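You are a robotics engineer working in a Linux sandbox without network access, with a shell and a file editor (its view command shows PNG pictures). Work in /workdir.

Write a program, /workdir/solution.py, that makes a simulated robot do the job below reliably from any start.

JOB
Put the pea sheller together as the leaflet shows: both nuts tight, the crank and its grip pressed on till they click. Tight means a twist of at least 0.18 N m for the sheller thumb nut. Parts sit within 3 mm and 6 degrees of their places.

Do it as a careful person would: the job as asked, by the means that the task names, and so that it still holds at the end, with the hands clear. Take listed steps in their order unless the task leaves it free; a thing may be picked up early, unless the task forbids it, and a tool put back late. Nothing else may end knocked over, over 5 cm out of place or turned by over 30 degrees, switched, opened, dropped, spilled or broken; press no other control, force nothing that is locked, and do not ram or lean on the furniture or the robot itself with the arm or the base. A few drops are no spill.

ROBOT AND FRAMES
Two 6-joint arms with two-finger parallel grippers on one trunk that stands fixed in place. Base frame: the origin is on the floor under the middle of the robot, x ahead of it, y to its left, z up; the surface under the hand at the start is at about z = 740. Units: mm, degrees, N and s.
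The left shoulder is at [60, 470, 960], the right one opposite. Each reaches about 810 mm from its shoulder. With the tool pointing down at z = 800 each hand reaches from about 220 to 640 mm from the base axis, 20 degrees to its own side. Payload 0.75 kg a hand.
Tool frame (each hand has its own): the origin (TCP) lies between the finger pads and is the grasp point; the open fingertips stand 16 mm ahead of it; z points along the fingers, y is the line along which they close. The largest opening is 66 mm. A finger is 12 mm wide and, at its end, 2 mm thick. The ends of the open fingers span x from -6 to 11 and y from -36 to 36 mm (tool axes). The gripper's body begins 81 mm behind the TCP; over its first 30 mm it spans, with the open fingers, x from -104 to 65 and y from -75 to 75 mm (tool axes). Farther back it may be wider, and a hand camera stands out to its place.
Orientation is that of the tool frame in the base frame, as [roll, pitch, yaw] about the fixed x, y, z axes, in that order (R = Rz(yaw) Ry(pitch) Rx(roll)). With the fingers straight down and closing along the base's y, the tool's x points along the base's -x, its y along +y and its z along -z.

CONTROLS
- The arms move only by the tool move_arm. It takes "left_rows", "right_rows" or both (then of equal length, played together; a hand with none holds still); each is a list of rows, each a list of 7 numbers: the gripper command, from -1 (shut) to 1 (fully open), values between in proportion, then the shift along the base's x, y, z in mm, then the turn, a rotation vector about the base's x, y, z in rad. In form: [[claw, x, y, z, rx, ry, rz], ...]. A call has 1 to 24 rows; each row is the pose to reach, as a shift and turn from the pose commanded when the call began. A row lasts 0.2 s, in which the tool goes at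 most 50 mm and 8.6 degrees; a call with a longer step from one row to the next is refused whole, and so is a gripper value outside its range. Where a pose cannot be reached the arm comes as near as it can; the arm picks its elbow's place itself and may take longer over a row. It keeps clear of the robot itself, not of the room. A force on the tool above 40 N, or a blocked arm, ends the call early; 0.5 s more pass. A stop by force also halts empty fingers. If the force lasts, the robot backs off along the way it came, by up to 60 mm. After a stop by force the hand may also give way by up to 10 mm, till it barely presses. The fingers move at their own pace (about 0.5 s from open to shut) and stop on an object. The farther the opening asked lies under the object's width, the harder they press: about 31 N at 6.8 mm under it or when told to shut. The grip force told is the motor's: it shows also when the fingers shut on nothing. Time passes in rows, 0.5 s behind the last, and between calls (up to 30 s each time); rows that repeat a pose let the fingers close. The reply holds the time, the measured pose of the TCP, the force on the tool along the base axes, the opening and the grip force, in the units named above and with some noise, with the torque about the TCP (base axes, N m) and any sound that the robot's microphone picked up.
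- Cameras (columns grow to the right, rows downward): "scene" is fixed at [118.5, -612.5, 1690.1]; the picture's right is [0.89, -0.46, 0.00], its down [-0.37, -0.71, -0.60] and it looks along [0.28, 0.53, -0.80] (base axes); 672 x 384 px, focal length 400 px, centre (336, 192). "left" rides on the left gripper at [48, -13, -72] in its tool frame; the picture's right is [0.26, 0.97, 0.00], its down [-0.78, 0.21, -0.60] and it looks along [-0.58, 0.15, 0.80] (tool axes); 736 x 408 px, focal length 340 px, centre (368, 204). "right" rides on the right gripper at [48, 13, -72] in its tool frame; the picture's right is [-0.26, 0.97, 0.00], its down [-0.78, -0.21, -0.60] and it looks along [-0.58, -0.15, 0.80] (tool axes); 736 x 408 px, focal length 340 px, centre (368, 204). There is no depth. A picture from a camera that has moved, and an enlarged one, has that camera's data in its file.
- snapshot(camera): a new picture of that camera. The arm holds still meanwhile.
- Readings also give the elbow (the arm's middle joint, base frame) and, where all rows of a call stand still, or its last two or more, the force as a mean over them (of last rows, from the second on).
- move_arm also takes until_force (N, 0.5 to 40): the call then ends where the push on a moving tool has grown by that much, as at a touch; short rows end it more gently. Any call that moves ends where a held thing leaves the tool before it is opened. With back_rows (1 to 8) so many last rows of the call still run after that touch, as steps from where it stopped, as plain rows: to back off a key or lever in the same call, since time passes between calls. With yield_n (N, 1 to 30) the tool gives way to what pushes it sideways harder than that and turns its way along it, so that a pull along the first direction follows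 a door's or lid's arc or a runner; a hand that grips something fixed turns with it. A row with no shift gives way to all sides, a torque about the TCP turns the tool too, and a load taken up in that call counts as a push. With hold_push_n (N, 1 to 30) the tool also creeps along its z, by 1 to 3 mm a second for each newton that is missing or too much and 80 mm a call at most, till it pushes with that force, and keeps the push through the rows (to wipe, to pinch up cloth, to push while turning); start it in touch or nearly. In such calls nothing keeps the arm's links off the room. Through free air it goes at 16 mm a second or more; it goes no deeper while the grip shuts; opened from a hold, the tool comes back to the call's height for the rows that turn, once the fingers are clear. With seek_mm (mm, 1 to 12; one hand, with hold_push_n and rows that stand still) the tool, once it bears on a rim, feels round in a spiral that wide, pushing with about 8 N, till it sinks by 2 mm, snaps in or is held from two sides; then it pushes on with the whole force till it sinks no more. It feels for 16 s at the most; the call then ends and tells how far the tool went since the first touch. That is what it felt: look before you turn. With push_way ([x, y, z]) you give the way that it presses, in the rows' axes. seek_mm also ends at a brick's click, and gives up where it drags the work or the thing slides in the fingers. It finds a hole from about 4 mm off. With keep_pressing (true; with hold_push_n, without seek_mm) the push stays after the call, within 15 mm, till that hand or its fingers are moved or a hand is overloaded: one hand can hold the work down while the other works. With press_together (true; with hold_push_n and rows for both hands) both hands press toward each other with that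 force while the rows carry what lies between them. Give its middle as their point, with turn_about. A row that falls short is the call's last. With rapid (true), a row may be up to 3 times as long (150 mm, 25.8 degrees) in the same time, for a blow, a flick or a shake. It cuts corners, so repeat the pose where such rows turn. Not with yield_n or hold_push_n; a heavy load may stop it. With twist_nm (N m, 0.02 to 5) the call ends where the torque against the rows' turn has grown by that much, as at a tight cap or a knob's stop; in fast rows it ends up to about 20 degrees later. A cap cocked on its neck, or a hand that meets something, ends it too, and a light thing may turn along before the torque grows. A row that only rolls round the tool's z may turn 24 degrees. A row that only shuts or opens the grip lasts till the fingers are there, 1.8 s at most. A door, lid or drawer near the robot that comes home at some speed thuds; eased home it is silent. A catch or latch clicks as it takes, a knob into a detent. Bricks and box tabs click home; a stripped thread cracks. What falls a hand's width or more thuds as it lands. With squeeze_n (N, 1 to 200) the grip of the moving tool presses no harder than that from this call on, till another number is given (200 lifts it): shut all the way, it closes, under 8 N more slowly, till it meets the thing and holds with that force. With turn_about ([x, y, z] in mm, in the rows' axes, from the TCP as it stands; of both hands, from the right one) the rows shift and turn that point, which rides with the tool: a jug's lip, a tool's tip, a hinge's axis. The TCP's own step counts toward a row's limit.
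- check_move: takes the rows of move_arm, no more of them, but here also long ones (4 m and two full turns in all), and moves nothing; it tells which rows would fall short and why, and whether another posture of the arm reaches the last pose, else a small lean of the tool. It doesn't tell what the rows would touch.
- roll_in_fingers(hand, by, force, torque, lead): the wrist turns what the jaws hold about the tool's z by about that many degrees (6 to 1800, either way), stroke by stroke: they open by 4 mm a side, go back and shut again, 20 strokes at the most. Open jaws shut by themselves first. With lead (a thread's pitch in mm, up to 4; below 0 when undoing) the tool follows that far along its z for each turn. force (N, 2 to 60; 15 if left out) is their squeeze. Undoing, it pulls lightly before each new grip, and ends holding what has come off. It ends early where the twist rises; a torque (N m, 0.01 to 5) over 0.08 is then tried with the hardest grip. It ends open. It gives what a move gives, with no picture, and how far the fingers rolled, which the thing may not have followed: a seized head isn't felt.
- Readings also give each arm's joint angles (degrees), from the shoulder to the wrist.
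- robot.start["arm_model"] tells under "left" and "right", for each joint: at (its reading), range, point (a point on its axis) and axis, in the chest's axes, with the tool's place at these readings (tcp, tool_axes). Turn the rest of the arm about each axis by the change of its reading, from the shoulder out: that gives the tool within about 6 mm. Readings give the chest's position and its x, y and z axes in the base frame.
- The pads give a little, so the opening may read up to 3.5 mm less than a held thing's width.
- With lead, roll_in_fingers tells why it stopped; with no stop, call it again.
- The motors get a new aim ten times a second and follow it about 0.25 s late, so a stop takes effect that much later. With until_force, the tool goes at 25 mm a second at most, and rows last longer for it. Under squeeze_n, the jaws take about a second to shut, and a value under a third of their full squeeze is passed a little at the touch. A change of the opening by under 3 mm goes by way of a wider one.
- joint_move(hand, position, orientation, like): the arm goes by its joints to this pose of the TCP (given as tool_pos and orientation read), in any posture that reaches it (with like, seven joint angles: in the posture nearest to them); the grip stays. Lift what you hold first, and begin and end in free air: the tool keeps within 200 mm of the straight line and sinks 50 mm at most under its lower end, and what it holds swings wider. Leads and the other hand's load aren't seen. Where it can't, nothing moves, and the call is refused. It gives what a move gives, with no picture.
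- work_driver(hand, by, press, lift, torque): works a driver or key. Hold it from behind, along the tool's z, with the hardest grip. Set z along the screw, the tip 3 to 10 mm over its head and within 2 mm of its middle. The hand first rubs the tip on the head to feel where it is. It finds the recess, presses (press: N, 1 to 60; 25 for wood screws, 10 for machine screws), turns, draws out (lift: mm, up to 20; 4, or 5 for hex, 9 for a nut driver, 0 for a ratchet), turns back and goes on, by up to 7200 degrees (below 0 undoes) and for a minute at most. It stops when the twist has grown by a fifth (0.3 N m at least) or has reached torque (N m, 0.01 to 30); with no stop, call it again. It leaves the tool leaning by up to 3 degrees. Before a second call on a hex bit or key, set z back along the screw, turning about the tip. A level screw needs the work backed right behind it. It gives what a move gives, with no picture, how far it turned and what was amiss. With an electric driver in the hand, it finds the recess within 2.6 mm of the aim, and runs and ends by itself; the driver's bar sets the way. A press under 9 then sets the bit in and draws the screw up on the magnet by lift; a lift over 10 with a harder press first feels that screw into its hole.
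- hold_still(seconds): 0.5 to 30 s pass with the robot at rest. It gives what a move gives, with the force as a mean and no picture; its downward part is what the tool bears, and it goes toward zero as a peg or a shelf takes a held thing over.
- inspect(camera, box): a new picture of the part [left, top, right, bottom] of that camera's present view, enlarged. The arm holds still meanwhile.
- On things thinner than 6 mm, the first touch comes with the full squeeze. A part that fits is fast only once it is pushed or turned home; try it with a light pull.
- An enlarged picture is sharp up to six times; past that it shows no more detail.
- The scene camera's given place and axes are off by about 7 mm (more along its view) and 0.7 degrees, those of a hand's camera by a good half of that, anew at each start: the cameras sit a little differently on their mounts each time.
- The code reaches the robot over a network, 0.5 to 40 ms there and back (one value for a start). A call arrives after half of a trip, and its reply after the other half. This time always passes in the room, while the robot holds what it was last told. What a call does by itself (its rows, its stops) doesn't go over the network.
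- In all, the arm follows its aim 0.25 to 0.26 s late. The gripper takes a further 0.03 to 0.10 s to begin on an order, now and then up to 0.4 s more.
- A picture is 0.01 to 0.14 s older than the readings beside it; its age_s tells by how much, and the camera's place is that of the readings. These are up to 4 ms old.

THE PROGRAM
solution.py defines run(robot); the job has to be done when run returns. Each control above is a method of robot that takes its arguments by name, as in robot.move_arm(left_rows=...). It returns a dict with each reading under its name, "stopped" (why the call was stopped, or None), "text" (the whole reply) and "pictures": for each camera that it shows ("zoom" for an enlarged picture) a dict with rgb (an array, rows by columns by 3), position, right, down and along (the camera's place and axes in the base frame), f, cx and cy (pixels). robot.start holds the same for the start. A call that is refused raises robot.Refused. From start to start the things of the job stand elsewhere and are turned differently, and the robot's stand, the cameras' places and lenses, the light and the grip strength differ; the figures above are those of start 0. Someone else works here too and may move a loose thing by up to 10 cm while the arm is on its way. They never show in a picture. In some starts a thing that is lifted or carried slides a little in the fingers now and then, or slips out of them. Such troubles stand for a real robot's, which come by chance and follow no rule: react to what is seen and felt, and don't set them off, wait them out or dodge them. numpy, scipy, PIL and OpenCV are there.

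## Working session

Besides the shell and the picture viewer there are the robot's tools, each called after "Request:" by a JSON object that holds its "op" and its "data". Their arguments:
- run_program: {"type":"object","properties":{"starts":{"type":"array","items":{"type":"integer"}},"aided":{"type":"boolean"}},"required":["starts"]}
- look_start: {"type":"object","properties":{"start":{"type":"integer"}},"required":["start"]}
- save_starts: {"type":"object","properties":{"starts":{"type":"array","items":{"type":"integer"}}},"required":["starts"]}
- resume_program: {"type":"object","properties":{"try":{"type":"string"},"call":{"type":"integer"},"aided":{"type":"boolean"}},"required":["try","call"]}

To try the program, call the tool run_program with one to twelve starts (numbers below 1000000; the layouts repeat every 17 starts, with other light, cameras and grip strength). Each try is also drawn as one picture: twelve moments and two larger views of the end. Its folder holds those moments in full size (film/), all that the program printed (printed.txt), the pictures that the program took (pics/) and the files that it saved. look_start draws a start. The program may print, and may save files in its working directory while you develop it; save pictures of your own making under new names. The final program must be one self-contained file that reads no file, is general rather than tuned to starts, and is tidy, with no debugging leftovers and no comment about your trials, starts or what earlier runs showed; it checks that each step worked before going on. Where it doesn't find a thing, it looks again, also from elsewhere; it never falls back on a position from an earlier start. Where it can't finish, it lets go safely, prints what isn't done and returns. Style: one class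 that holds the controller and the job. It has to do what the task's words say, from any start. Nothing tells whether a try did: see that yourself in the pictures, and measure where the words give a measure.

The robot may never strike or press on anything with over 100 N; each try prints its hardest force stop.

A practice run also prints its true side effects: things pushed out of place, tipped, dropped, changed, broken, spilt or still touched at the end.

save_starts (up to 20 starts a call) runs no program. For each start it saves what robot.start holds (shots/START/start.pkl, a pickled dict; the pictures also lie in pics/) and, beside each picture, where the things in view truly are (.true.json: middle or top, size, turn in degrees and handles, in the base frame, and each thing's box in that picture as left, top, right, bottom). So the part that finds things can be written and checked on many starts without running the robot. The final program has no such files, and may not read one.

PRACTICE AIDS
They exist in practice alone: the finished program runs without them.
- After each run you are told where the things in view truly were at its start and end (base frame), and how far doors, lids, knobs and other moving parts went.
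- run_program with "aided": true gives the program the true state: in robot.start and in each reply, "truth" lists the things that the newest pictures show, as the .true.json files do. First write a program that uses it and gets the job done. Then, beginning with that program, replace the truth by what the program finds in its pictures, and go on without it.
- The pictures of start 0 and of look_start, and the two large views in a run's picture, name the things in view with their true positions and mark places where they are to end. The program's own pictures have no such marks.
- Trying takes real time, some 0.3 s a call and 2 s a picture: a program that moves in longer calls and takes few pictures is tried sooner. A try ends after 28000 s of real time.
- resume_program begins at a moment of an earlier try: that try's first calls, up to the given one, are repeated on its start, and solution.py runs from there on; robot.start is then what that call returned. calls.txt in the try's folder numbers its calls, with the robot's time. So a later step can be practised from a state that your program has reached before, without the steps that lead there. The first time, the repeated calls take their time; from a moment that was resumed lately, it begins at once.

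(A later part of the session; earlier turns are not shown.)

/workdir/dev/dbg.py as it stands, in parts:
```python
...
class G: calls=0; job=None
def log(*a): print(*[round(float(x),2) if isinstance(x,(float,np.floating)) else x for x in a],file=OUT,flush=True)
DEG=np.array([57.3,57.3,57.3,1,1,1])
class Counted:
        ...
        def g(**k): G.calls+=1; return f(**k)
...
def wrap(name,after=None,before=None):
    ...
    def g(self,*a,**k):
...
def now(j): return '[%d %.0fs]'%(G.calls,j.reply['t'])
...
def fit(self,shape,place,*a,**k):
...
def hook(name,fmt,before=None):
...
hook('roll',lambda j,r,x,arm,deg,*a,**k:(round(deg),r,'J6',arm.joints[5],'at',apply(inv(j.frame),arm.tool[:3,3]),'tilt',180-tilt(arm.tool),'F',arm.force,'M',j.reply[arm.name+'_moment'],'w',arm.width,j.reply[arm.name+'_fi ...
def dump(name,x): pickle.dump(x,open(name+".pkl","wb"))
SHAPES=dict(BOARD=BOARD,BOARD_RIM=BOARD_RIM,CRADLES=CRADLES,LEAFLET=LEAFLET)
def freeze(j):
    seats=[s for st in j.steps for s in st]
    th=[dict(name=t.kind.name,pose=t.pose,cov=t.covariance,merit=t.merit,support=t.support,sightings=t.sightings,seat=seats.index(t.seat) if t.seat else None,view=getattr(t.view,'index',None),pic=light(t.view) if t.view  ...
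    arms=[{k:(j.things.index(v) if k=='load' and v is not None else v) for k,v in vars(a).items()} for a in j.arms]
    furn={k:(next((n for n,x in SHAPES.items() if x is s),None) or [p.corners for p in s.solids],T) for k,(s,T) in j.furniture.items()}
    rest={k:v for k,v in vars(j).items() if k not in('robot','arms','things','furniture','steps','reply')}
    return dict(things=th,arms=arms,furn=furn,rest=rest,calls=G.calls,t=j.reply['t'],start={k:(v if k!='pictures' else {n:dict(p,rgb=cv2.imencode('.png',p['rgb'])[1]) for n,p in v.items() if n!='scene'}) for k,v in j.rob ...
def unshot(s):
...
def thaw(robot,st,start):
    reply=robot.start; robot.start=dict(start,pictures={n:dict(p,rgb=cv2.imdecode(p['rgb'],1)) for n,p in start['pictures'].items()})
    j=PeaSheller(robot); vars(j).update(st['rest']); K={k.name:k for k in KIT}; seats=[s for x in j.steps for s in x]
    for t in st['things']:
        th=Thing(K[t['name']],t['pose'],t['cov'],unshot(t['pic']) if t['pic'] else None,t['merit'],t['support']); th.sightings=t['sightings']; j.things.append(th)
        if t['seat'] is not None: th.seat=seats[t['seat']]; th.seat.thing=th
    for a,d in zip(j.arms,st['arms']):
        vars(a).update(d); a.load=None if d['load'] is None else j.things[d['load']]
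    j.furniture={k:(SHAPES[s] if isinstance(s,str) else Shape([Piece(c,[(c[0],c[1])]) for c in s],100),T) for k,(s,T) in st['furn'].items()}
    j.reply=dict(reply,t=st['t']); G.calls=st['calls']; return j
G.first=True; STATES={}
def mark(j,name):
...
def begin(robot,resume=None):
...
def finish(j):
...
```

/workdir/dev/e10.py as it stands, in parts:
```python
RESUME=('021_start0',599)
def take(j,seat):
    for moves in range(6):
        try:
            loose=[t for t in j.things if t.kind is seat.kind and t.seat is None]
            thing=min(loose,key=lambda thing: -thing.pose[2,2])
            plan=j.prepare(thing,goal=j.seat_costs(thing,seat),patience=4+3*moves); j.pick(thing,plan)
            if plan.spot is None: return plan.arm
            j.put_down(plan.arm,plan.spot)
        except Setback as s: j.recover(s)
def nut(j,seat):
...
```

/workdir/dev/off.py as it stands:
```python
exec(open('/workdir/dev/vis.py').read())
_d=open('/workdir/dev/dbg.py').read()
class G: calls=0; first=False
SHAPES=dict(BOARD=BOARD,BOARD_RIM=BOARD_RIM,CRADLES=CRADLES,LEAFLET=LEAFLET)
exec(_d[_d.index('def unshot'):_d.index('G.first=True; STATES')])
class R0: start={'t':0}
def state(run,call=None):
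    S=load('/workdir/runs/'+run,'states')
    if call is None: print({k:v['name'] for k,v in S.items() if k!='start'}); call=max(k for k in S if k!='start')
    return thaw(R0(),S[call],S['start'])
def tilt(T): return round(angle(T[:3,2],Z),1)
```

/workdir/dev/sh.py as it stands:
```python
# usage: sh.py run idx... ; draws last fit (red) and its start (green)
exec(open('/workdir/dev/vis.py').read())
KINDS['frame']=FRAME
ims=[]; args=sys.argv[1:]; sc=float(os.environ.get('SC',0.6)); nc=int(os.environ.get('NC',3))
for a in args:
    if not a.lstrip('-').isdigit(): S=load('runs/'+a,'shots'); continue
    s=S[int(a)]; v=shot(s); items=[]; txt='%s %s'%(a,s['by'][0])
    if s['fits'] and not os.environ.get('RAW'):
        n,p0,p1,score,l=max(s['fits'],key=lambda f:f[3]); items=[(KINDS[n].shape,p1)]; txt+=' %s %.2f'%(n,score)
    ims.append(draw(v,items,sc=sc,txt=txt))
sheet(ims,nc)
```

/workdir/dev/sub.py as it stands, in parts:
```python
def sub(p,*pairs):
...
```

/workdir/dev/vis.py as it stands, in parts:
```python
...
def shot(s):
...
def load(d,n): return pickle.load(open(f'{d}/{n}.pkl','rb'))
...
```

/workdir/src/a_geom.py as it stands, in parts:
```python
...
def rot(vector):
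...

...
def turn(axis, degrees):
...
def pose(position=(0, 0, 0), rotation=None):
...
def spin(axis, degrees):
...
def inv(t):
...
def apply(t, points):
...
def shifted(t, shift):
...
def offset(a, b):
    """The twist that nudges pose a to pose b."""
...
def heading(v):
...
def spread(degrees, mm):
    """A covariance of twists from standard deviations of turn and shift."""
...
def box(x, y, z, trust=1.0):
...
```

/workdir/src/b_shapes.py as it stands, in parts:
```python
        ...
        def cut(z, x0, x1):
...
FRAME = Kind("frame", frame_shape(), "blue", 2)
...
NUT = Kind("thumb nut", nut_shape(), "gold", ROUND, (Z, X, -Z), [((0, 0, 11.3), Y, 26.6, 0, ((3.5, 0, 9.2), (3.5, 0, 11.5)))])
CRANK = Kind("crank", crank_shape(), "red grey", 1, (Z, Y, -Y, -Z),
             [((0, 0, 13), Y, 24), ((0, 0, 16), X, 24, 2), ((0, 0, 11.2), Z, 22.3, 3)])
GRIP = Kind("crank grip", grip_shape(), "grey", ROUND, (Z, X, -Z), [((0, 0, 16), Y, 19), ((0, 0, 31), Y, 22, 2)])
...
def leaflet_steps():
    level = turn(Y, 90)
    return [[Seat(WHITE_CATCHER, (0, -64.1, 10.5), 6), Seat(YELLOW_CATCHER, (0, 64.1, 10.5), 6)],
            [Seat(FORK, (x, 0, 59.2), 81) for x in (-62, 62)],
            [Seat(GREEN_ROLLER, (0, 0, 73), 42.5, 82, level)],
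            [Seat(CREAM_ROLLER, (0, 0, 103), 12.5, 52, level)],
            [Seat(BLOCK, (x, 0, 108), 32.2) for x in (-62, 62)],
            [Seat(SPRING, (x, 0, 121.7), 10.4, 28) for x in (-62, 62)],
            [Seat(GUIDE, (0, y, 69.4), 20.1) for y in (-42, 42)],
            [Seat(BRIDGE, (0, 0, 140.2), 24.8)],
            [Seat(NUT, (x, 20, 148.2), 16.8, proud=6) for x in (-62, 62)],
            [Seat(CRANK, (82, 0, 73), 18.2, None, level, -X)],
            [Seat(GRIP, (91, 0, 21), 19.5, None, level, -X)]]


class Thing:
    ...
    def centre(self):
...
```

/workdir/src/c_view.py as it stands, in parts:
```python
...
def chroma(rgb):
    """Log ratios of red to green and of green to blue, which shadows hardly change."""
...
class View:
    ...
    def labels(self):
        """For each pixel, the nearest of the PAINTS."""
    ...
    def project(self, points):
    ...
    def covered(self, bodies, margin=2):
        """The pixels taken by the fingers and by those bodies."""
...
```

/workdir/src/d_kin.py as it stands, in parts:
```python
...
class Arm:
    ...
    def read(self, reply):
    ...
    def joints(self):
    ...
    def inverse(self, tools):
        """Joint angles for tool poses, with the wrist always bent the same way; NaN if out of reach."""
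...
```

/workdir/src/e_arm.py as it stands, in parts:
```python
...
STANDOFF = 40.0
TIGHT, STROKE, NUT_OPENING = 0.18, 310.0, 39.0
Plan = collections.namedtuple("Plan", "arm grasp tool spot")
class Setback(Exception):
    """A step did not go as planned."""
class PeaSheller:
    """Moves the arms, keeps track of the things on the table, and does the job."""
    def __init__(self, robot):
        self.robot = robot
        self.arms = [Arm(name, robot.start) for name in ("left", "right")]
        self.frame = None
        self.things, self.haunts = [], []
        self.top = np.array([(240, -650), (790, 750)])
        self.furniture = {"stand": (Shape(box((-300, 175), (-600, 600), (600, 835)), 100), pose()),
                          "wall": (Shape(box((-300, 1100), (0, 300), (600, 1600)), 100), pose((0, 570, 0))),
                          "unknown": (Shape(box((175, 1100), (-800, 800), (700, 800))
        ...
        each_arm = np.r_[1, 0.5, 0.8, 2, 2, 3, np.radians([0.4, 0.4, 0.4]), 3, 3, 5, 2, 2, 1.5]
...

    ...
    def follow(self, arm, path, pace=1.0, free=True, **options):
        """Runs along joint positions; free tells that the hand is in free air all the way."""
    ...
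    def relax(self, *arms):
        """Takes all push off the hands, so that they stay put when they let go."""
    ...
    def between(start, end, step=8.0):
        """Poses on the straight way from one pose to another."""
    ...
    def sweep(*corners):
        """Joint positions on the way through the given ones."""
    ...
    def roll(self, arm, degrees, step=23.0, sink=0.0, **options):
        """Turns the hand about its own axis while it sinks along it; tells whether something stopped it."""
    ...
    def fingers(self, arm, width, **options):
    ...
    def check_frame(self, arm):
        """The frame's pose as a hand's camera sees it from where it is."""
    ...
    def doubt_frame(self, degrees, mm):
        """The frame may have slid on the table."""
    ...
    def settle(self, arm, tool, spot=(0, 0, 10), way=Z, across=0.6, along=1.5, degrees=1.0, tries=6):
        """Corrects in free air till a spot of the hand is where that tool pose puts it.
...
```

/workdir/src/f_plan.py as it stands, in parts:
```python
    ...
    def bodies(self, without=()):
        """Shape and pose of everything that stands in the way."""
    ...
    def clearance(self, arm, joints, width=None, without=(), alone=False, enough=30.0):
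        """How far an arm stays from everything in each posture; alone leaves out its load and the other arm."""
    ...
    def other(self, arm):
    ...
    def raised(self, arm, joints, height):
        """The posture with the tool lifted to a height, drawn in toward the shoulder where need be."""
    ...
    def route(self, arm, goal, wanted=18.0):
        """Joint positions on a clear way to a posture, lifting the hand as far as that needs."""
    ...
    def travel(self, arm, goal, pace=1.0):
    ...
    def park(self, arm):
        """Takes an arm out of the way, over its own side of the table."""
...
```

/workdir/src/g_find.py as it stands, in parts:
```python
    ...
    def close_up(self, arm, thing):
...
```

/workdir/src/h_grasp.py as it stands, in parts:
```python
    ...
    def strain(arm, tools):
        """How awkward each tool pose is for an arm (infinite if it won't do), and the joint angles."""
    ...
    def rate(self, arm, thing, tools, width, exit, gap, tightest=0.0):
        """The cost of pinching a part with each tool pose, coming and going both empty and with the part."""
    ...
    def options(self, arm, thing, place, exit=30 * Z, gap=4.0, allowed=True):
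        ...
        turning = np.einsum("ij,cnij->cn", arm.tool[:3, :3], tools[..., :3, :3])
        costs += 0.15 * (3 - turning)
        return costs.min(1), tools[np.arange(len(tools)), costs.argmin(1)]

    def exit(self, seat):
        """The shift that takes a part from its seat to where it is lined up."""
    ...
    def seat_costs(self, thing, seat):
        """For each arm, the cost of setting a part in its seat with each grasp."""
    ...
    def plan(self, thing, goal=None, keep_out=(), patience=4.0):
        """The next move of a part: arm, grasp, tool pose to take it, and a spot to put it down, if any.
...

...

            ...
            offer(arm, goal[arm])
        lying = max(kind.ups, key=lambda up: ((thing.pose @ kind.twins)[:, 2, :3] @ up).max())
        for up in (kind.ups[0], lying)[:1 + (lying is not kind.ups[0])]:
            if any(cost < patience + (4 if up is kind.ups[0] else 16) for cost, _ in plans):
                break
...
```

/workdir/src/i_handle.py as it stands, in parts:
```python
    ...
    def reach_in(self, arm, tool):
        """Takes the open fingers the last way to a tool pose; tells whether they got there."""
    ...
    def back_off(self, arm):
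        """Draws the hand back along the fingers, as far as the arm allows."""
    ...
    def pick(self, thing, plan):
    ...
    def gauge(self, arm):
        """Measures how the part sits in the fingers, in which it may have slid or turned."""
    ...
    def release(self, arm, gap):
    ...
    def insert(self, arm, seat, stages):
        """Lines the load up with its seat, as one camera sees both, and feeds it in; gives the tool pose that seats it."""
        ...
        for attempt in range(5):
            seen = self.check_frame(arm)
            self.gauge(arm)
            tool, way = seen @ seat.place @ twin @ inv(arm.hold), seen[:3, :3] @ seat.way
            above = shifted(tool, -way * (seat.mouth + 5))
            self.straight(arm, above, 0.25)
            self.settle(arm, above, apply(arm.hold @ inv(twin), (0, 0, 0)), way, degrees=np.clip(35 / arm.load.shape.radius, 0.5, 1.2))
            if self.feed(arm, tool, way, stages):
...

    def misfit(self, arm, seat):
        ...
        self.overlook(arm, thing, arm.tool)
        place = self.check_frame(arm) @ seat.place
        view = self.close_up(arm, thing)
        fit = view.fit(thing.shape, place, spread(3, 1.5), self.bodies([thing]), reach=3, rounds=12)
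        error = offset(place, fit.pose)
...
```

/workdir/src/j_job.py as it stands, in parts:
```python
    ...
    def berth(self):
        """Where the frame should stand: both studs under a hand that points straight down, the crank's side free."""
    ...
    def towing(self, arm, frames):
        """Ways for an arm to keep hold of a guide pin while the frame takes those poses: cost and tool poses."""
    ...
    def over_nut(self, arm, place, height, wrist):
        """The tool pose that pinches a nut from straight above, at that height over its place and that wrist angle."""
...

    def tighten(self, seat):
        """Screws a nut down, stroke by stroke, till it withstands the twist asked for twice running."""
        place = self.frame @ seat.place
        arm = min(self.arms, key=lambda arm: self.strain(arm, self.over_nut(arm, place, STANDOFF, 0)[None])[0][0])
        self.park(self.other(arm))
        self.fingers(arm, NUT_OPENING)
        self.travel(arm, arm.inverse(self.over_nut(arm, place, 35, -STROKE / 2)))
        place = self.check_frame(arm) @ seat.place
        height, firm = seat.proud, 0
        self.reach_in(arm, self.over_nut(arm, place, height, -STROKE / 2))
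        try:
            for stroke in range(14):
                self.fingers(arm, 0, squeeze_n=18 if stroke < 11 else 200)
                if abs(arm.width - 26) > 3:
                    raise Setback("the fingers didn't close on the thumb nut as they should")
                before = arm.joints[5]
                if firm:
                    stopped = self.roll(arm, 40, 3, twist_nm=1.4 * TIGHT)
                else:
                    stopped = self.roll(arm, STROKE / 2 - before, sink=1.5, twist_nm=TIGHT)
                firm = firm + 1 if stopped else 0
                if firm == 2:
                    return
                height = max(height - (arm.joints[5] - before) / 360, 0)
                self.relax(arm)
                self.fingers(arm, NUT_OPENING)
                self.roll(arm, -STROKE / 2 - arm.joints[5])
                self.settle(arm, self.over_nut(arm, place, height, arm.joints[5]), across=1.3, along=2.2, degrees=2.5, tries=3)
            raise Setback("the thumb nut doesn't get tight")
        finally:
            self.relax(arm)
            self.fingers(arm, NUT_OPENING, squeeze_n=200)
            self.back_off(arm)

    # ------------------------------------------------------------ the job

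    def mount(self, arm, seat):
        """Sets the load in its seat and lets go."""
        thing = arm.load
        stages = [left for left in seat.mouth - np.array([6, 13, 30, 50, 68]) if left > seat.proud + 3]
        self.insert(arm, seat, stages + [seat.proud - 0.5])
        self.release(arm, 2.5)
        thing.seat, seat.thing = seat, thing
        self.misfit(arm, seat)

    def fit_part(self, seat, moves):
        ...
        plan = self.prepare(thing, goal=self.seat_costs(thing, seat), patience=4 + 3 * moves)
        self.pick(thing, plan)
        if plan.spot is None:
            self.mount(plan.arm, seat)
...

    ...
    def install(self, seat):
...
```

```bash
cd /workdir; python3 - <<'E'
exec(open('dev/sub.py').read())
sub('src/e_arm.py',("box((-300, 175), (-600, 600), (600, 835))","box((-300, 190), (-600, 600), (600, 850))"),
("        self.things, self.haunts = [], []\n","        self.things, self.haunts, self.mishaps = [], [], []\n"),
("TIGHT, STROKE, NUT_OPENING = 0.18, 310.0, 39.0","TWIST, STROKE, NUT_OPENING = 0.25, 310.0, 40.0"))
sub('src/h_grasp.py',
('''        costs += 0.15 * (3 - turning)
''','''        costs += 0.15 * (3 - turning)
        for tool in [tool for hand, tool in self.mishaps if hand is arm]:
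            costs += 2.5 * ((np.abs(tools - tool)[..., :3, :] / (0.2, 0.2, 0.2, 15)).max((2, 3)) < 1)
'''),
('''        lying = max(kind.ups, key=lambda up: ((thing.pose @ kind.twins)[:, 2, :3] @ up).max())
        for up in (kind.ups[0], lying)[:1 + (lying is not kind.ups[0])]:
''','''        for up in kind.ups:
'''))
cut('src/j_job.py','    def tighten(self','    # ------------------------------------------------------------ the job','''    def tighten(self, seat):
        """Screws a nut down, stroke by stroke, till it withstands the twist twice running; gives the arm used."""
        place = self.frame @ seat.place
        arm = min(self.arms, key=lambda arm: self.strain(arm, self.over_nut(arm, place, STANDOFF, 0)[None])[0][0])
        self.park(self.other(arm))
        self.fingers(arm, NUT_OPENING)
        self.travel(arm, arm.inverse(self.over_nut(arm, place, 35, -STROKE / 2)))
        place = self.check_frame(arm) @ seat.place
        height, firm = seat.proud, False
        self.reach_in(arm, self.over_nut(arm, place, height, -STROKE / 2))
        try:
            for _ in range(14):
                self.fingers(arm, 0)
                if abs(arm.width - 25.5) > 3:
                    raise Setback("the fingers didn't close on the thumb nut as they should")
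                before = arm.joints[5]
                if firm:
                    if self.roll(arm, 30, 2.5, twist_nm=TWIST) or self.reply[arm.name + "_moment"][2] > TWIST:
                        return arm
                    firm = False
                else:
                    firm = (self.roll(arm, STROKE / 2 - before, sink=1.0, twist_nm=0.8 * TWIST)
                            or self.reply[arm.name + "_moment"][2] > 0.8 * TWIST)
                height = max(height - (arm.joints[5] - before) / 360, 0)
                if firm:
                    self.relax(arm)
                self.fingers(arm, NUT_OPENING)
                self.settle(arm, self.over_nut(arm, place, height, arm.joints[5]), across=2.5, along=5, degrees=4, tries=2)
                self.roll(arm, -STROKE / 2 - arm.joints[5])
                self.settle(arm, self.over_nut(arm, place, height, arm.joints[5]), across=1.3, along=2.2, degrees=2.5, tries=4)
            raise Setback("the thumb nut doesn't get tight")
        finally:
            self.relax(arm)
            self.fingers(arm, NUT_OPENING)
            self.back_off(arm)
            self.doubt_frame(1, 2)

''')
sub('src/j_job.py',('''        self.insert(arm, seat, stages + [seat.proud - 0.5])
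        self.release(arm, 2.5)
        thing.seat, seat.thing = seat, thing
''','''        tool = self.insert(arm, seat, stages + [seat.proud - 0.5])
        if seat.kind in (CRANK, GRIP):
            self.press_home(arm, tool, self.frame[:3, :3] @ seat.way)
        self.release(arm, 2.5)
        thing.seat, seat.thing = seat, thing
        if seat.kind is NUT:
            arm = self.tighten(seat)
'''),('''        self.pick(thing, plan)
        if plan.spot is None:''','''        self.mishaps.append((plan.arm, plan.tool))
        self.pick(thing, plan)
        self.mishaps.pop()
        if plan.spot is None:'''),
('''    # ------------------------------------------------------------ the job
''','''    # ------------------------------------------------------------ pressing a part on

    def press_home(self, arm, tool, way):
        """Pushes the load on toward a tool pose, a little harder each time, till it clicks."""
        for beyond in range(0, 31, 3):
            self.follow(arm, arm.inverse(shifted(tool, beyond * way)), 0.12, free=False)
            if "click" in self.reply["text"]:
                break
        self.doubt_frame(2, 4)

    def sight_crank(self, arm, seen):
        """The crank turns with its roller: moves its seat and that of its grip to where it is seen to hang."""
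        (crank,), (grip,) = self.steps[-2:]
        crank.thing.pose = place = seen @ crank.place
        view = self.close_up(arm, crank.thing)
        others = self.bodies([crank.thing]) + ([] if arm.load is None else [(arm.load.shape, arm.tool @ arm.hold)])
        fits = [view.fit(CRANK.shape, place @ spin(Z, a), spread((0.3, 0.3, 6), (0.3, 0.3, 0.7)), others)
                for a in (0, -5, 5, -10, 10, -16, 16, -24, 24)]
        best = max(fits, key=lambda fit: fit.score)
        if best.score > 0.45 and best.length > 40:
            change = crank.place @ pose(rotation=rot(offset(place, best.pose)[2] * Z)) @ inv(crank.place)
            crank.place, grip.place = change @ crank.place, change @ grip.place
        return best

    # ------------------------------------------------------------ the job
'''))
sub('src/i_handle.py',('''            seen = self.check_frame(arm)
            self.gauge(arm)
''','''            seen = self.check_frame(arm)
            if seat.kind is GRIP:
                self.sight_crank(arm, seen)
            self.gauge(arm)
'''),('''        place = self.check_frame(arm) @ seat.place
        view = self.close_up(arm, thing)
''','''        seen = self.check_frame(arm)
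        if seat.kind in (CRANK, GRIP):
            self.sight_crank(arm, seen)
        place = seen @ seat.place
        view = self.close_up(arm, thing)
'''))
sub('src/b_shapes.py',("18.2, None, level, -X)","18.2, None, level, -X, 6)"),("19.5, None, level, -X)","19.5, None, level, -X, 6)"))
sub('dev/dbg.py',("def dump(name,x)","""hook('sight_crank',lambda j,r,x,arm,seen:(r.score,r.length,'pin at',j.steps[10][0].place[:3,3],offset(seen@j.steps[9][0].place,r.pose)*DEG,'v',len(SHOTS)-1))
def _p(j,r,x,arm,path,pace=1.0,free=True,**o):
    if getattr(G,'press',None) is not None: log(now(j),'   pressing',(arm.tool-G.press)[:3,3]@j.frame[:3,:3],offset(G.press,arm.tool)[:3]*57.3,'F',arm.force@j.frame[:3,:3],'w',arm.width)
wrap('follow',_p)
wrap('press_home',lambda j,*a:setattr(G,'press',None),lambda j,arm,tool,way:(setattr(G,'press',tool),mark(j,'press')))
def dump(name,x)"""),
("    j.reply=dict(reply,t=st['t'])","    j.furniture['stand']=PeaSheller(robot).furniture['stand']; j.mishaps=[]\n    for s,p in zip(seats,st.get('places',())): s.place=p\n    j.reply=dict(reply,t=st['t'])"),
("'furniture','steps','reply')}","'furniture','steps','reply','mishaps')}"),("return dict(things=th,","return dict(places=[s.place for s in seats],things=th,"))
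open('dev/e13.py','w').write('''RESUME=('021_start0',599)
def run(robot):
    j=begin(robot,RESUME)
    try:
        for seat in (j.steps[9][0],j.steps[10][0],j.steps[8][1]):
            if seat.kind is NUT: j.things.remove(max((t for t in j.things if t.kind is NUT),key=lambda t:t.pose[2,2]))
            mark(j,seat.kind.name); j.install(seat)
    except Exception: log(traceback.format_exc())
    finish(j)
''')
E
python3 build.py dev/dbg.py dev/e13.py; python3 - <<'E'
exec(open('/workdir/dev/off.py').read())
j=state('021_start0',599)
for seat in (j.steps[9][0],j.steps[10][0],j.steps[8][1]):
  for t in [t for t in j.things if t.kind is seat.kind]:
    t0=time.time(); g=j.seat_costs(t,seat); p=j.plan(t,goal=g); print(t.kind.name,{a.name:c.min().round(1) for a,c in g.items()},p.arm.name,p.grasp.tool[:3,2],None if p.spot is None else p.spot[:3,3],time.time()-t0)
E
```

```text
2233 lines
crank {'left': np.float64(1.1), 'right': np.float64(inf)} right [ 0.  0. -1.] [ 317.53 -170.71  749.41] 1.417870283126831
crank grip {'left': np.float64(1.1), 'right': np.float64(inf)} right [-0.5   0.   -0.87] [437.97 -72.2  740.41] 2.6656856536865234
thumb nut {'left': np.float64(0.0), 'right': np.float64(0.8)} left [-1.  0. -0.] [413.13 311.44 762.96] 1.807288646697998
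thumb nut {'left': np.float64(0.0), 'right': np.float64(0.8)} left [ 0.  0. -1.] None 0.5173416137695312
```

Request:
{"op": "resume_program", "data": {"try": "021_start0", "call": 599}}

```text
start 0: the program ran to its end; ended at 1143 s after 344 calls; force stops 0; side effects: none; picture: runs/026_start0/film.png
truly, at the start (base frame, mm): sheller frame middle [366.0, 42.0, 822.0], turned 86.0 degrees; bronze bearing fork middle [443.0, 428.0, 773.0], turned -78.0 degrees; black pressure block middle [278.0, 320.0, 757.0], turned 76.0 degrees; roller spring middle [336.0, 244.0, 758.0], turned 102.0 degrees; tin pod guide middle [513.0, -118.0, 754.0], turned 3.0 degrees; bronze bearing fork middle [374.0, 163.0, 764.0], turned -1.0 degrees; black pressure block middle [519.0, 229.0, 761.0], turned -68.0 degrees; roller spring middle [349.0, 510.0, 749.0], turned -177.0 degrees; tin pod guide middle [565.0, -230.0, 763.0], turned -90.0 degrees; white pea catcher middle [319.0, -194.0, 764.0], turned 77.0 degrees; yellow hull catcher middle [557.0, 61.0, 755.0], turned 71.0 degrees; green drive roller middle [565.0, 328.0, 766.0], turned -176.0 degrees; cream top roller middle [500.0, 340.0, 766.0], turned -167.0 degrees; blue bridge plate middle [475.0, -442.0, 759.0], turned 62.0 degrees; sheller thumb nut middle [494.0, 170.0, 753.0], turned -76.0 degrees; sheller thumb nut middle [469.0, 234.0, 757.0], turned -173.0 degrees
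truly, at the end (base frame, mm): sheller frame middle [349.0, 27.0, 822.0], turned 89.0 degrees; black pressure block middle [276.0, 320.0, 757.0], turned 77.0 degrees; roller spring middle [335.0, 244.0, 758.0], turned 102.0 degrees; tin pod guide middle [513.0, -118.0, 754.0], turned 3.0 degrees; bronze bearing fork middle [349.0, -35.0, 824.0], turned 89.0 degrees; black pressure block middle [349.0, -35.0, 861.0], turned -90.0 degrees; roller spring middle [349.0, 510.0, 749.0], turned -177.0 degrees; tin pod guide middle [565.0, -230.0, 763.0], turned -90.0 degrees; white pea catcher middle [412.0, 28.0, 767.0], turned 89.0 degrees; yellow hull catcher middle [286.0, 27.0, 767.0], turned 89.0 degrees; blue bridge plate middle [347.0, 28.0, 893.0], turned 89.0 degrees; sheller thumb nut middle [428.0, 331.0, 762.0], turned -122.0 degrees; sheller thumb nut middle [330.0, 90.0, 897.0], turned -45.0 degrees; sheller roller board middle [449.0, 320.0, 759.0], turned -90.0 degrees; sheller guide board middle [450.0, -280.0, 759.0], turned -90.0 degrees; pea sheller leaflet middle [744.0, -7.0, 873.0], turned -90.0 degrees
setback: no clear way for the arm
setback: as it is held, the crank can't be set down there
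setback: the thumb nut isn't where it was
```

```bash
cd /workdir; grep -v "   sight" runs/026_start0/o.txt | cut -c1-250
```

```text
===== [599 672s] crank cpu 0 wall 0
[602 677s] prepare crank right at [ 379.9 -376.2  763.6] moved [-0.4 -1.1 -0.6] tilt 0.3 m 0.75 w 24 way [ 0.5  0.  -0.9] spot [331.7 -86.4 740.4] v 0
[609 688s] pick width 22.1 fit 0.69 484.5 [ 0.4 -0.6 -0.9] hold-nom [-0.   0.  -0.   0.1  0.   0.2]
[610 688s] gauge 0.7 339 d [ 0.5  0.1  0.1 -1.1 -0.2  0.9] w 22.1 v 2
[610 688s] SETBACK no clear way for the arm v 2
[611 688s] gauge 0.68 339 d [ 0.   0.  -0.  -0.3 -0.   0.4] w 22.1 v 3
[612 688s] gauge 0.68 339 d [-0.  -0.   0.  -0.1 -0.   0.1] w 22.1 v 4
[614 702s] gauge 0.71 339 d [-0.1  0.1  0.  -0.1 -0.   0.1] w 22.1 v 5
[615 704s]   settle True [0.6 0.6 0.2] [ 0.   0.  -0.4] n 0
[624 716s] prepare crank right at [ 423.7 -336.1  763.9] moved [ 1.1 -1.6  1.2] tilt 0.6 m 0.77 w 24 way [-0.5  0.  -0.9] spot [370.6 -73.1 740.4] v 7
[634 732s] pick width 22.0 fit 0.7 471.0 [-0.4  0.9 -0.5] hold-nom [-0.  -0.2  0.   1.1 -0.   0.2]
[635 732s] gauge 0.74 435 d [ 0.   0.9  0.2  0.  -0.   0.1] w 22.0 v 9
[638 750s] gauge 0.73 432 d [ 0.3 -0.2  0.1 -0.5 -0.1  0.4] w 22.0 v 10
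[640 752s]   settle True [ 1.2 -0.1  0.9] [ 0.4  0.2 -0. ] n 1
[647 761s] prepare crank right at [383.1 -95.4 754.8] moved [ 0.2 -0.3  1.3] tilt 0.5 m 0.81 w 24 way [-0.5  0.  -0.9] spot [298.9 -75.1 740.4] v 11
[659 777s] pick width 21.9 fit 0.74 456.0 [-0.4  1.  -0.6] hold-nom [ 0.  -0.5  0.  -0.5 -0.  -0.8]
[660 777s] gauge 0.76 474 d [-1.7 16.4  0.1 -1.2  0.1  0.9] w 21.9 v 13
[660 777s] SETBACK as it is held, the crank can't be set down there v 13
[661 777s] gauge 0.75 474 d [-0.1 -0.  -0.  -0.2 -0.   0.3] w 21.9 v 14
[662 777s] gauge 0.75 474 d [ 0.  -0.1  0.  -0.1 -0.   0.1] w 21.9 v 15
[664 780s] gauge 0.72 476 d [ 0.8 -2.   0.1 -0.1 -0.   0.1] w 21.9 v 16
[665 782s]   settle True [-0.2  0.7 -1.6] [ 0.1  0.1 -0.3] n 0
[674 792s] prepare crank right at [399.5 -88.9 754.8] moved [ 0.5 -0.5  1.4] tilt 1.0 m 0.69 w 24 way [-0.3  0.  -1. ] spot [ 318.3 -177.1  749.4] v 18
[681 806s] pick width 22.1 fit 0.69 474.0 [-0.9 -0.2 -0.6] hold-nom [ 0.   0.1  0.   0.2 -0.   0.1]
[682 806s] gauge 0.71 474 d [ 0.7 -0.2 -0.9 -0.7 -0.   0.1] w 22.1 v 20
[684 810s] gauge 0.73 476 d [ 0.2 -0.5 -0.   0.  -0.1  0.3] w 22.1 v 21
[685 812s]   settle True [-0.1  2.  -0.4] [ 0.3 -0.3  0.4] n 0
[692 822s] prepare crank left at [ 329.8 -199.2  764. ] moved [-0.6 -0.6  2.1] tilt 1.0 m 0.74 w 24 way [ 0.5  0.  -0.9] spot None v 22
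[709 848s] pick width 21.8 fit 0.68 277.5 [ 1.   0.8 -0.6] hold-nom [-0.   0.3 -0.   2.3  0.  -1.9]
[710 848s] gauge 0.72 275 d [-0.8  1.5 -0.3  0.1  0.2  1.5] w 21.8 v 24
[714 865s] gauge 0.66 275 d [-0.4  0.2 -0.  -0.  -0.1  0.3] w 21.8 v 26
[721 871s]   settle True [ 0.1  1.2 -0.5] [ 0.3 -0.1  0. ] n 6
[724 874s] feed True [ 6.5  1.3 -0.7] [-0.1  0.1  0. ] calls 3
===== [724 874s] press cpu 65 wall 335
[725 874s]    pressing [ 1.6  0.8 -0.9] [ 0.   0.2 -0.2] F [1.7 3.9 1.7] w 21.8
[726 875s]    pressing [-0.6  0.8 -0.9] [ 0.1  0.4 -0.2] F [4.6 2.8 2.3] w 21.8
[727 876s] !! move_arm ['heard: snap'] ['stopped', 'text', 't', 'heard', 'pictures']
[727 876s]    pressing [-2.2 -0.  -1.3] [-0.1  0.5 -0.5] F [10.4  4.2  4.3] w 21.8
[728 877s]    pressing [-2.5 -0.3 -1.1] [ 0.   0.5 -0.4] F [17.3  6.6  9.1] w 21.8
[729 878s]    pressing [-2.9 -1.  -1.2] [-0.1  0.5 -0.4] F [21.7  9.2 14.5] w 21.8
[730 878s]    pressing [-4.9 -1.3 -2.1] [-0.2  0.9 -0.4] F [24.5  9.7 12.6] w 21.9
[731 879s]    pressing [-7.1 -1.7 -3.1] [-0.1  1.2 -0.4] F [25.9 10.9 11.3] w 22.0
[732 880s]    pressing [-10.4  -1.6  -4.3] [ 0.1  0.9 -0.5] F [20.6  7.3  7.8] w 22.6
[733 880s]    pressing [-14.4  -1.5  -4.9] [-0.1  1.  -0.5] F [20.3  7.9  5.9] w 22.1
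[734 881s]    pressing [-15.3  -2.1  -4.7] [-0.2  1.1 -0.5] F [22.2  8.9  6.2] w 21.8
[735 882s]    pressing [-17.6  -3.7  -5.1] [-0.3  1.1 -0.3] F [27.8  9.4  9.7] w 21.8
[741 886s] sight_crank 0.55 483.0 pin at [91.  -0.5 21. ] [ 0.2  0.1 -0.   0.4 -0.5  0.5] v 28
[742 886s] misfit crank 0.65 1.78 1.61 v 29
===== [742 886s] crank grip cpu 66 wall 375
[746 896s] prepare crank grip right at [ 267.  -388.   760.4] moved [ 0.6  0.9 -0.1] tilt 0.3 m 0.77 w 19 way [-0.5  0.  -0.9] spot [487.8 -15.6 740.4] v 30
[755 908s] pick width 18.6 fit 0.78 160.8 [ 1.   0.4 -0.1] hold-nom [-0.  -1.  -0.  -0.1 -0.  -1. ]
[756 908s] gauge 0.84 122 d [ 0.  -0.5  0.   0.3  0.1  0.1] w 18.6 v 32
[759 915s] gauge 0.69 124 d [ 0.  -0.2  0.  -0.2  0.  -0.2] w 18.7 v 33
[762 918s]   settle True [-0.  -0.9  0.7] [ 0.3 -0.3 -0. ] n 2
[771 933s] prepare crank grip left at [491.  -14.2 760.3] moved [ 0.6  1.8 -0. ] tilt 0.9 m 0.66 w 19 way [-0.7  0.  -0.7] spot None v 34
[778 941s] pick width 17.9 fit 0.68 304.8 [ 0.2 -0.3 -0.5] hold-nom [-0.   0.2  0.   0.8  0.  -1. ]
[779 941s] gauge 0.59 187 d [-0.1 -0.3  0.3 -1.2  0.2 -0.1] w 17.9 v 36
[783 952s] sight_crank 0.72 151.5 pin at [91.  -0.4 21. ] [ 0.2  0.2  0.  -0.2  0.  -1.3] v 38
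[784 952s] gauge 0.57 184 d [ 0.1 -0.3 -0.2  0.1  0.   0. ] w 17.9 v 39
[788 956s]   settle True [ 0.4  0.6 -0. ] [-0.1 -0.7  0.2] n 3
[792 960s] feed True [ 5.7  1.5 -0.7] [-0.  -0.2 -0.4] calls 4
===== [792 960s] press cpu 79 wall 497
[793 961s]    pressing [ 2.7  1.  -0.5] [-0.1 -0.3 -0.6] F [3.2 1.9 0.7] w 17.9
[794 962s]    pressing [-1.1  1.7 -1. ] [-0.1 -0.3 -0.4] F [2.7 3.5 1.9] w 17.9
[795 962s] !! move_arm ['heard: snap'] ['stopped', 'text', 't', 'heard', 'pictures']
[795 962s]    pressing [-2.6  1.8 -1.4] [-0.1 -0.3 -0.5] F [3.  2.3 0.2] w 17.9
[796 963s]    pressing [-2.9  1.2 -1.7] [-0.  -0.4 -0.3] F [9.2 4.5 2.4] w 17.9
[797 964s]    pressing [-3.2 -0.3 -1.9] [-0.  -0.6  0.1] F [14.1  6.3  6.3] w 17.9
[798 964s]    pressing [-3.8 -1.6 -1.9] [ 0.  -0.5  0.3] F [18.9  5.4  7.1] w 17.9
[799 965s]    pressing [-4.2 -2.5 -2. ] [ 0.1 -0.5  0.3] F [20.8  6.3  7.9] w 17.9
[800 966s]    pressing [-5.8 -4.1 -2.9] [ 0.2 -0.6  0.3] F [23.3  6.3  9.4] w 18.0
[801 967s]    pressing [-6.1 -4.4 -3.1] [ 0.2 -0.7  0.3] F [30.2  8.6 14.4] w 18.0
[802 967s]    pressing [-7.4 -4.6 -3.7] [ 0.2 -0.8  0.1] F [31.   9.9 14.3] w 18.1
[803 968s]    pressing [-12.8  -4.2  -4.8] [ 0.1 -0.9 -0.1] F [26.   7.5 11.1] w 17.9
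[809 972s] sight_crank 0.5 345.75 pin at [91.  -4.1 21.2] [ 0.2 -0.1 -0.   0.2 -0.8 -2.2] v 41
[810 972s] misfit crank grip 0.62 3.13 0.76 v 42
===== [810 972s] thumb nut cpu 79 wall 542
[813 979s] prepare thumb nut left at [490.1 173.9 753.9] moved [ 1.2 -0.2  0.1] tilt 90.9 m 0.77 w 26.6 way [-1.  0. -0.] spot [426.2 342.8 762.9] v 43
[821 989s] pick width 25.1 fit 0.63 260.4 [-0.1 -0.   0.1] hold-nom [-0.  -0.1  0.  -0.6  0.   0.2]
[822 989s] gauge 0.73 186 d [-0.   0.   0.5 -0.3 -0.1  0.3] w 25.1 v 45
[824 992s] gauge 0.77 192 d [ 0.  -0.1 -0.2 -0.1  0.1 -0.1] w 25.1 v 46
[827 995s]   settle True [-0.4  0.2  0.4] [ 0.3 -0.1  0.2] n 2
[834 1003s] SETBACK the thumb nut isn't where it was v 47
[860 1025s] prepare thumb nut left at [463.5 238.7 758.1] moved [ 0.8  0.1 -0.1] tilt 1.0 m 0.82 w 26.6 way [ 0.  0. -1.] spot None v 68
[868 1034s] pick width 26.0 fit 0.74 262.8 [-0.1  0.2 -0.1] hold-nom [-0.  -0.  -0.   0.1  0.  -1. ]
[869 1034s] gauge 0.77 228 d [-0.  -0.5 -0.  -0.1  0.1  0.1] w 26.0 v 70
[873 1042s] gauge 0.76 228 d [ 0.1  0.1  0.   0.1 -0.  -0. ] w 26.0 v 72
[880 1048s]   settle False [1.  1.2 0.3] [-0.4 -0.5  0.1] n 6
[882 1050s] feed True [-0.1 -0.1  5.8] [ 0.  -0.2  0. ] calls 2
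[892 1062s] roll 310 False J6 154.56 at [ 62.2  19.7 173. ] tilt 0.7 F [ 0.7 -0.3  3.3] M [-0.19, 0.04, 0.03] w 24.9 30.8
[894 1066s] roll back -154.14 [ 67.   21.4 165. ]
[899 1073s] roll 309 False J6 154.41 at [ 62.2  19.7 172.5] tilt 0.4 F [ 0.9 -0.9  2.2] M [0.14, -0.03, 0.04] w 25.3 31.5
[901 1077s] roll back -154.38 [ 63.1  20.7 168.8]
[906 1084s] roll 309 False J6 154.64 at [ 62.5  20.  172.5] tilt 0.4 F [ 4.3 -5.5  0.2] M [0.11, 0.05, 0.02] w 25.4 30.8
[909 1089s] roll back -154.42 [ 63.   20.1 174.2]
[911 1093s] roll 310 False J6 154.1 at [ 62.7  20.6 173.8] tilt 0.6 F [ 0.9 -0.2 -0.7] M [0.11, 0.08, -0.01] w 25.4 31.4
[913 1097s] roll back -154.12 [ 63.2  21.2 171.5]
[915 1102s] roll 310 False J6 154.59 at [ 63.   21.2 171.3] tilt 0.7 F [-0.7  1.8 -1.9] M [0.06, -0.02, 0.0] w 25.7 30.8
[917 1106s] roll back -154.49 [ 62.4  21.1 171.1]
[919 1110s] roll 310 False J6 154.59 at [ 62.6  20.4 170.5] tilt 0.6 F [ 0.8 -0.4 -1.3] M [0.0, 0.05, 0.01] w 25.3 31.1
[921 1115s] roll back -154.66 [ 62.7  19.9 169.5]
[923 1119s] roll 310 False J6 154.29 at [ 62.6  20.3 169.5] tilt 0.6 F [-0.1 -1.3 -4.6] M [-0.14, 0.0, 0.05] w 24.8 30.9
[925 1123s] roll back -154.34 [ 63.   19.8 168.6]
[927 1126s] !! move_arm ['stopped in row 5 (left hand): the torque grew by the amount asked; the commanded pose is now the measured one'] ['stopped', 'text', 't', 'stopped in row 5 (left hand)', 'pictures']
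[927 1126s] roll 310 True J6 -92.06 at [ 60.5  22.8 168.6] tilt 0.6 F [ 0.  -3.1 -0.9] M [0.16, 0.29, -0.11] w 25.3 31.3
[931 1129s] roll back -155.25 [ 64.6  18.2 169.6]
[937 1138s] roll 30 False J6 -126.9 at [ 60.   21.  169.1] tilt 0.7 F [ 1.1 -5.5  0.4] M [0.12, 0.09, 0.27] w 25.4 31.0
[943 1142s] misfit thumb nut 0.64 0.6 2.89 v 75
===== [943 1142s] end cpu 99 wall 877
```

```bash
cd /workdir; SC=0.7 NC=2 python3 dev/sh.py 026_start0 47 29 42 75; python3 - <<'E'
exec(open('/workdir/dev/off.py').read())
M=load('runs/026_start0','moves'); S=load('runs/026_start0','shots')
print([(round(f[3],2),tilt(f[2])) for f in S[47]['fits']])
j=state('026_start0',599); arm=j.arms[1]
for a in j.arms:
    ms=[m for m in M if m['h']==a.name and m['call']<=610]
    if ms: a.told_joints=ms[-1]['q1']-a.offsets
    print(a.tool[:3,3])
t=[t for t in j.things if t.kind is CRANK][0]; arm.load=t; arm.hold=S[2]['hold']; arm.width=22
for yaw in range(0,360,30):
    place=pose((331.7,-86.4,740.4),turn(Z,yaw))
    c=j.rate(arm,t,(place@inv(arm.hold))[None],22,30*Z,4,-1.5)[0]
    if np.isfinite(c):
        goal=arm.inverse(shifted(place@inv(arm.hold),30*Z))
        try: t0=time.time(); j.route(arm,goal); r='ok'
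        except Setback: r='FAIL'
        print(yaw,c,arm.joints.round(),goal.round(),j.clearance(arm,[arm.joints,goal]),r,time.time()-t0)
E
```

```text
[(0.11, 98.4)]
[ 301.79  430.66 1037.51]
[ 381.61 -402.95  802.24]
0 0.7468489612080693 [  -6.   20.  125.   42.   48. -131.] [ 66.  32. 103. -45.  41. 100.] [29.16 10.58] ok 9.719611644744873
30 2.3993325200264763 [  -6.   20.  125.   42.   48. -131.] [ 61.  27. 113. -50.  20.  76.] [29.16 14.97] ok 8.50559949874878
90 2.526506203654861 [  -6.   20.  125.   42.   48. -131.] [ 46.  29. 110.  50.  27. -86.] [29.16 -5.17] ok 0.06733298301696777
120 9.113771831097939 [  -6.   20.  125.   42.   48. -131.] [  42.   35.   98.   41.   48. -106.] [29.16  2.02] ok 0.05494403839111328
150 1.0163586791723556 [  -6.   20.  125.   42.   48. -131.] [  43.   42.   83.   31.   68. -123.] [29.16  7.35] ok 0.05721282958984375
```

View /workdir/v/a.png

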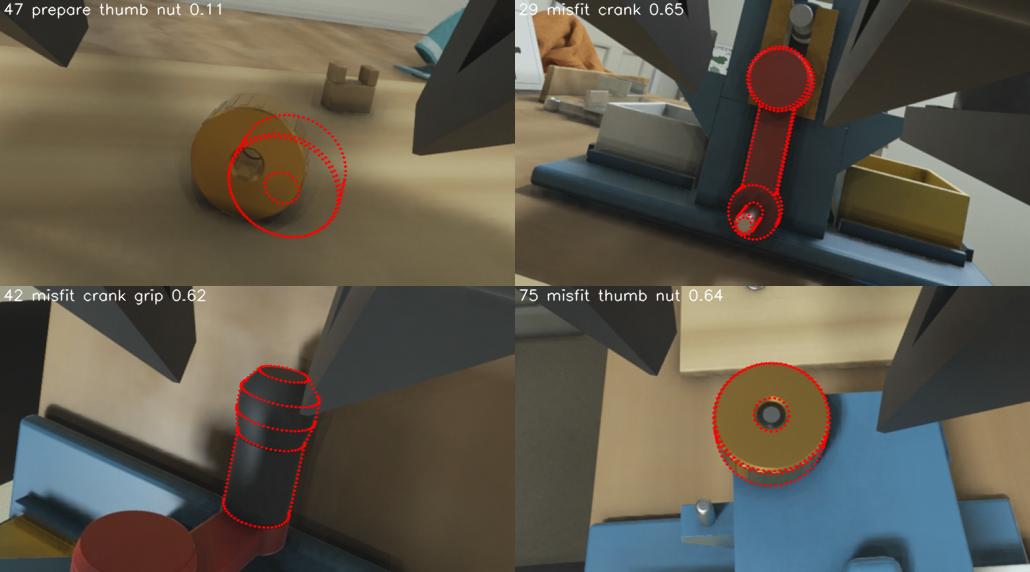

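```bash
cd /workdir; python3 - <<'E'
exec(open('/workdir/dev/off.py').read())
M=load('runs/026_start0','moves'); S=load('runs/026_start0','shots')
v=shot(S[47]); c=v.project(np.array([428,331,762.])).astype(int); c=np.array([v.size[0]-int(245/.7),v.size[1]-int(170/.7)])
print('chroma',[(chroma(v.rgb)-v.wood)[c[1]+dy,c[0]+dx] for dx,dy in ((30,0),(-30,0),(0,-40),(0,40))],np.bincount(v.labels[c[1]-50:c[1]+50,c[0]-50:c[0]+50].ravel()))
j=state('026_start0',599); arm=j.arms[1]
for a in j.arms:
    ms=[m for m in M if m['h']==a.name and m['call']<=610]
    if ms: a.told_joints=ms[-1]['q1']-a.offsets
t=[t for t in j.things if t.kind is CRANK][0]; arm.load=t; arm.hold=S[2]['hold']; arm.width=22
for yaw in (-15,15,45,60,75,105,135,165,180,195):
    place=pose((331.7,-86.4,740.4),turn(Z,yaw))
    c=j.rate(arm,t,(place@inv(arm.hold))[None],22,30*Z,4,-1.5)[0]
    if np.isfinite(c):
        goal=arm.inverse(shifted(place@inv(arm.hold),30*Z)); print(yaw,goal.round())
        for h in (120,220,350):
            cs=[arm.joints,j.raised(arm,arm.joints,j.table+h),j.raised(arm,goal,j.table+h),goal]; p=j.sweep(*cs)
            print('   ',h,cs[1].round(),cs[2].round(),j.clearance(arm,p)[::8].round())
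E
```

```text
chroma [array([0.2 , 0.47], dtype=float32), array([0.21, 0.5 ], dtype=float32), array([0.2 , 0.43], dtype=float32), array([0.19, 0.54], dtype=float32)] [ 551    0    1 8019 1429]
15 [ 64.  29. 109. -49.  30.  90.]
    120 [  -6.   11.  124.   36.   57. -122.] [ 64.  21. 107. -38.  38.  77.] [30. 30. 30. 30. 30. 30. 30. 30. 30. 30. 30. 30. 30. 14.]
    220 [  -6.   -0.  115.   31.   73. -110.] [ 64.  11. 100. -29.  52.  64.] [30. 30. 30. 30. 30. 30. 30. 30. 30. 30. 30. 30. 30. 21. 14.]
    350 [ -6.  -6.  96.  30.  94. -97.] [ 64.   8.  80. -23.  73.  52.] [30. 30. 30. 30. 30. 30. 30. 30. 30. 30. 30. 30. 30. 30. 11. 16.]
75 [ 49.  27. 114.  48.  17. -70.]
    120 [  -6.   11.  124.   36.   57. -122.] [ 49.  18. 112.  30.  25. -51.] [30. 30. 30. 30. 30. -0. -4.]
    220 [  -6.   -0.  115.   31.   73. -110.] [ 49.   8. 105.  19.  42. -37.] [30. 30. 30. 30. 30. 30. 30. -0. -1.]
    350 [ -6.  -6.  96.  30.  94. -97.] [ 49.   3.  85.  14.  65. -29.] [30. 30. 30. 30. 30. 30. 30. 30. 30. -5. -4.]
105 [ 44.  31. 105.  46.  38. -97.]
    120 [  -6.   11.  124.   36.   57. -122.] [ 44.  23. 103.  38.  45. -87.] [30. 30. 30. 30. -5.]
    220 [  -6.   -0.  115.   31.   73. -110.] [ 44.  14.  96.  31.  59. -75.] [30. 30. 30. 30. 30. -0. -6.]
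    350 [ -6.  -6.  96.  30.  94. -97.] [ 44.  11.  75.  27.  80. -63.] [30. 30. 30. 30. 30. 30. 30. 30. -2.]
135 [  42.   38.   91.   36.   58. -114.]
    120 [  -6.   11.  124.   36.   57. -122.] [  42.   31.   89.   33.   65. -109.] [30. 30. 30. 30. 10.]
    220 [  -6.   -0.  115.   31.   73. -110.] [  42.   24.   81.   31.   79. -100.] [30. 30. 30. 30. 30.  8.]
    350 [ -6.  -6.  96.  30.  94. -97.] [ 42.  22.  58.  30. 100. -88.] [30. 30. 30. 30. 30. 30. 30. 30.  1.]
```

```bash
cd /workdir; python3 - <<'E'
exec(open('/workdir/dev/off.py').read())
S=load('runs/026_start0','shots'); v=shot(S[47]); j=state('026_start0',810)
print('masked share',v.covered(j.bodies()).mean(), v.covered([(FRAME.shape,j.frame)]).mean(), apply(inv(v.camera),j.frame[:3,3]))
E
tail -12 runs/015_start12/o.txt | cut -c1-200; tail -12 runs/015_start14/o.txt | cut -c1-200
python3 - <<'E'
exec(open('/workdir/dev/off.py').read())
j=state('015_start14'); print(j.frame[:3,3],heading(j.frame[:3,0])); g=j.berth(); print(g[:3,3],heading(g[:3,0]))
print([(t.kind.name,t.centre.round()) for t in j.things if np.linalg.norm((t.centre-j.frame[:3,3])[:2])<220])
F=j.frame; frames=np.array([F,*j.between(F,g,6)]); print(len(frames))
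for n in (len(frames),len(frames)//2,len(frames)//4,3):
    print(n,[(len(w:=j.towing(a,frames[:n])),w[0][0] if w else None) for a in j.arms]); j.frame=F
print([(x,y,[np.linalg.norm((apply(F,(x,y,81))-a.shoulder)[:2]).round() for a in j.arms]) for x in (-62,62) for y in (-42,42)])
E
```

```text
masked share 1.0 1.0 [ -28.11 -106.55 -172.86]
    twin = self.bring(arm, self.frame @ seat.place, self.exit(seat), 2.5)
  File "solution.py", line 1717, in bring
    self.travel(arm, arm.inverse(shifted(place @ twin @ inv(arm.hold), exit)), 0.8)
    ~~~~~~~~~~~^^^^^^^^^^^^^^^^^^^^^^^^^^^^^^^^^^^^^^^^^^^^^^^^^^^^^^^^^^^^^^^^^^^^
  File "solution.py", line 1186, in travel
    self.follow(arm, self.route(arm, goal), pace)
                     ~~~~~~~~~~^^^^^^^^^^^
  File "solution.py", line 1182, in route
    raise Setback("no clear way for the arm")
<run_path>.Setback: no clear way for the arm

===== [339 391s] end cpu 164 wall 734
    self.tow(goal)
    ~~~~~~~~^^^^^^
  File "solution.py", line 1966, in g
    r=f(self,*a,**k)
  File "solution.py", line 1857, in tow
    frames, paths = self.tow_plan(goal)
                    ~~~~~~~~~~~~~^^^^^^
  File "solution.py", line 1853, in tow_plan
    raise Setback("the hands can't both reach the frame")
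<run_path>.Setback: the hands can't both reach the frame

===== [207 182s] end cpu 100 wall 517
{207: 'end'}
[511.54 162.95 740.44] 149.29649180184936
[374.    93.   740.44] 90.0
[('bearing fork', array([338., 210., 765.])), ('spring', array([463., 315., 748.]))]
27
27 [(57, np.float64(1.7724114855775008)), (0, None)]
13 [(87, np.float64(1.7724114855775008)), (0, None)]
6 [(95, np.float64(1.7724114855775008)), (0, None)]
3 [(100, np.float64(1.7724177869949649)), (0, None)]
[(-62, -42, [np.float64(607.0), np.float64(828.0)]), (-62, 42, [np.float64(612.0), np.float64(745.0)]), (62, -42, [np.float64(483.0), np.float64(818.0)]), (62, 42, [np.float64(489.0), np.float64(734.0)])]
```

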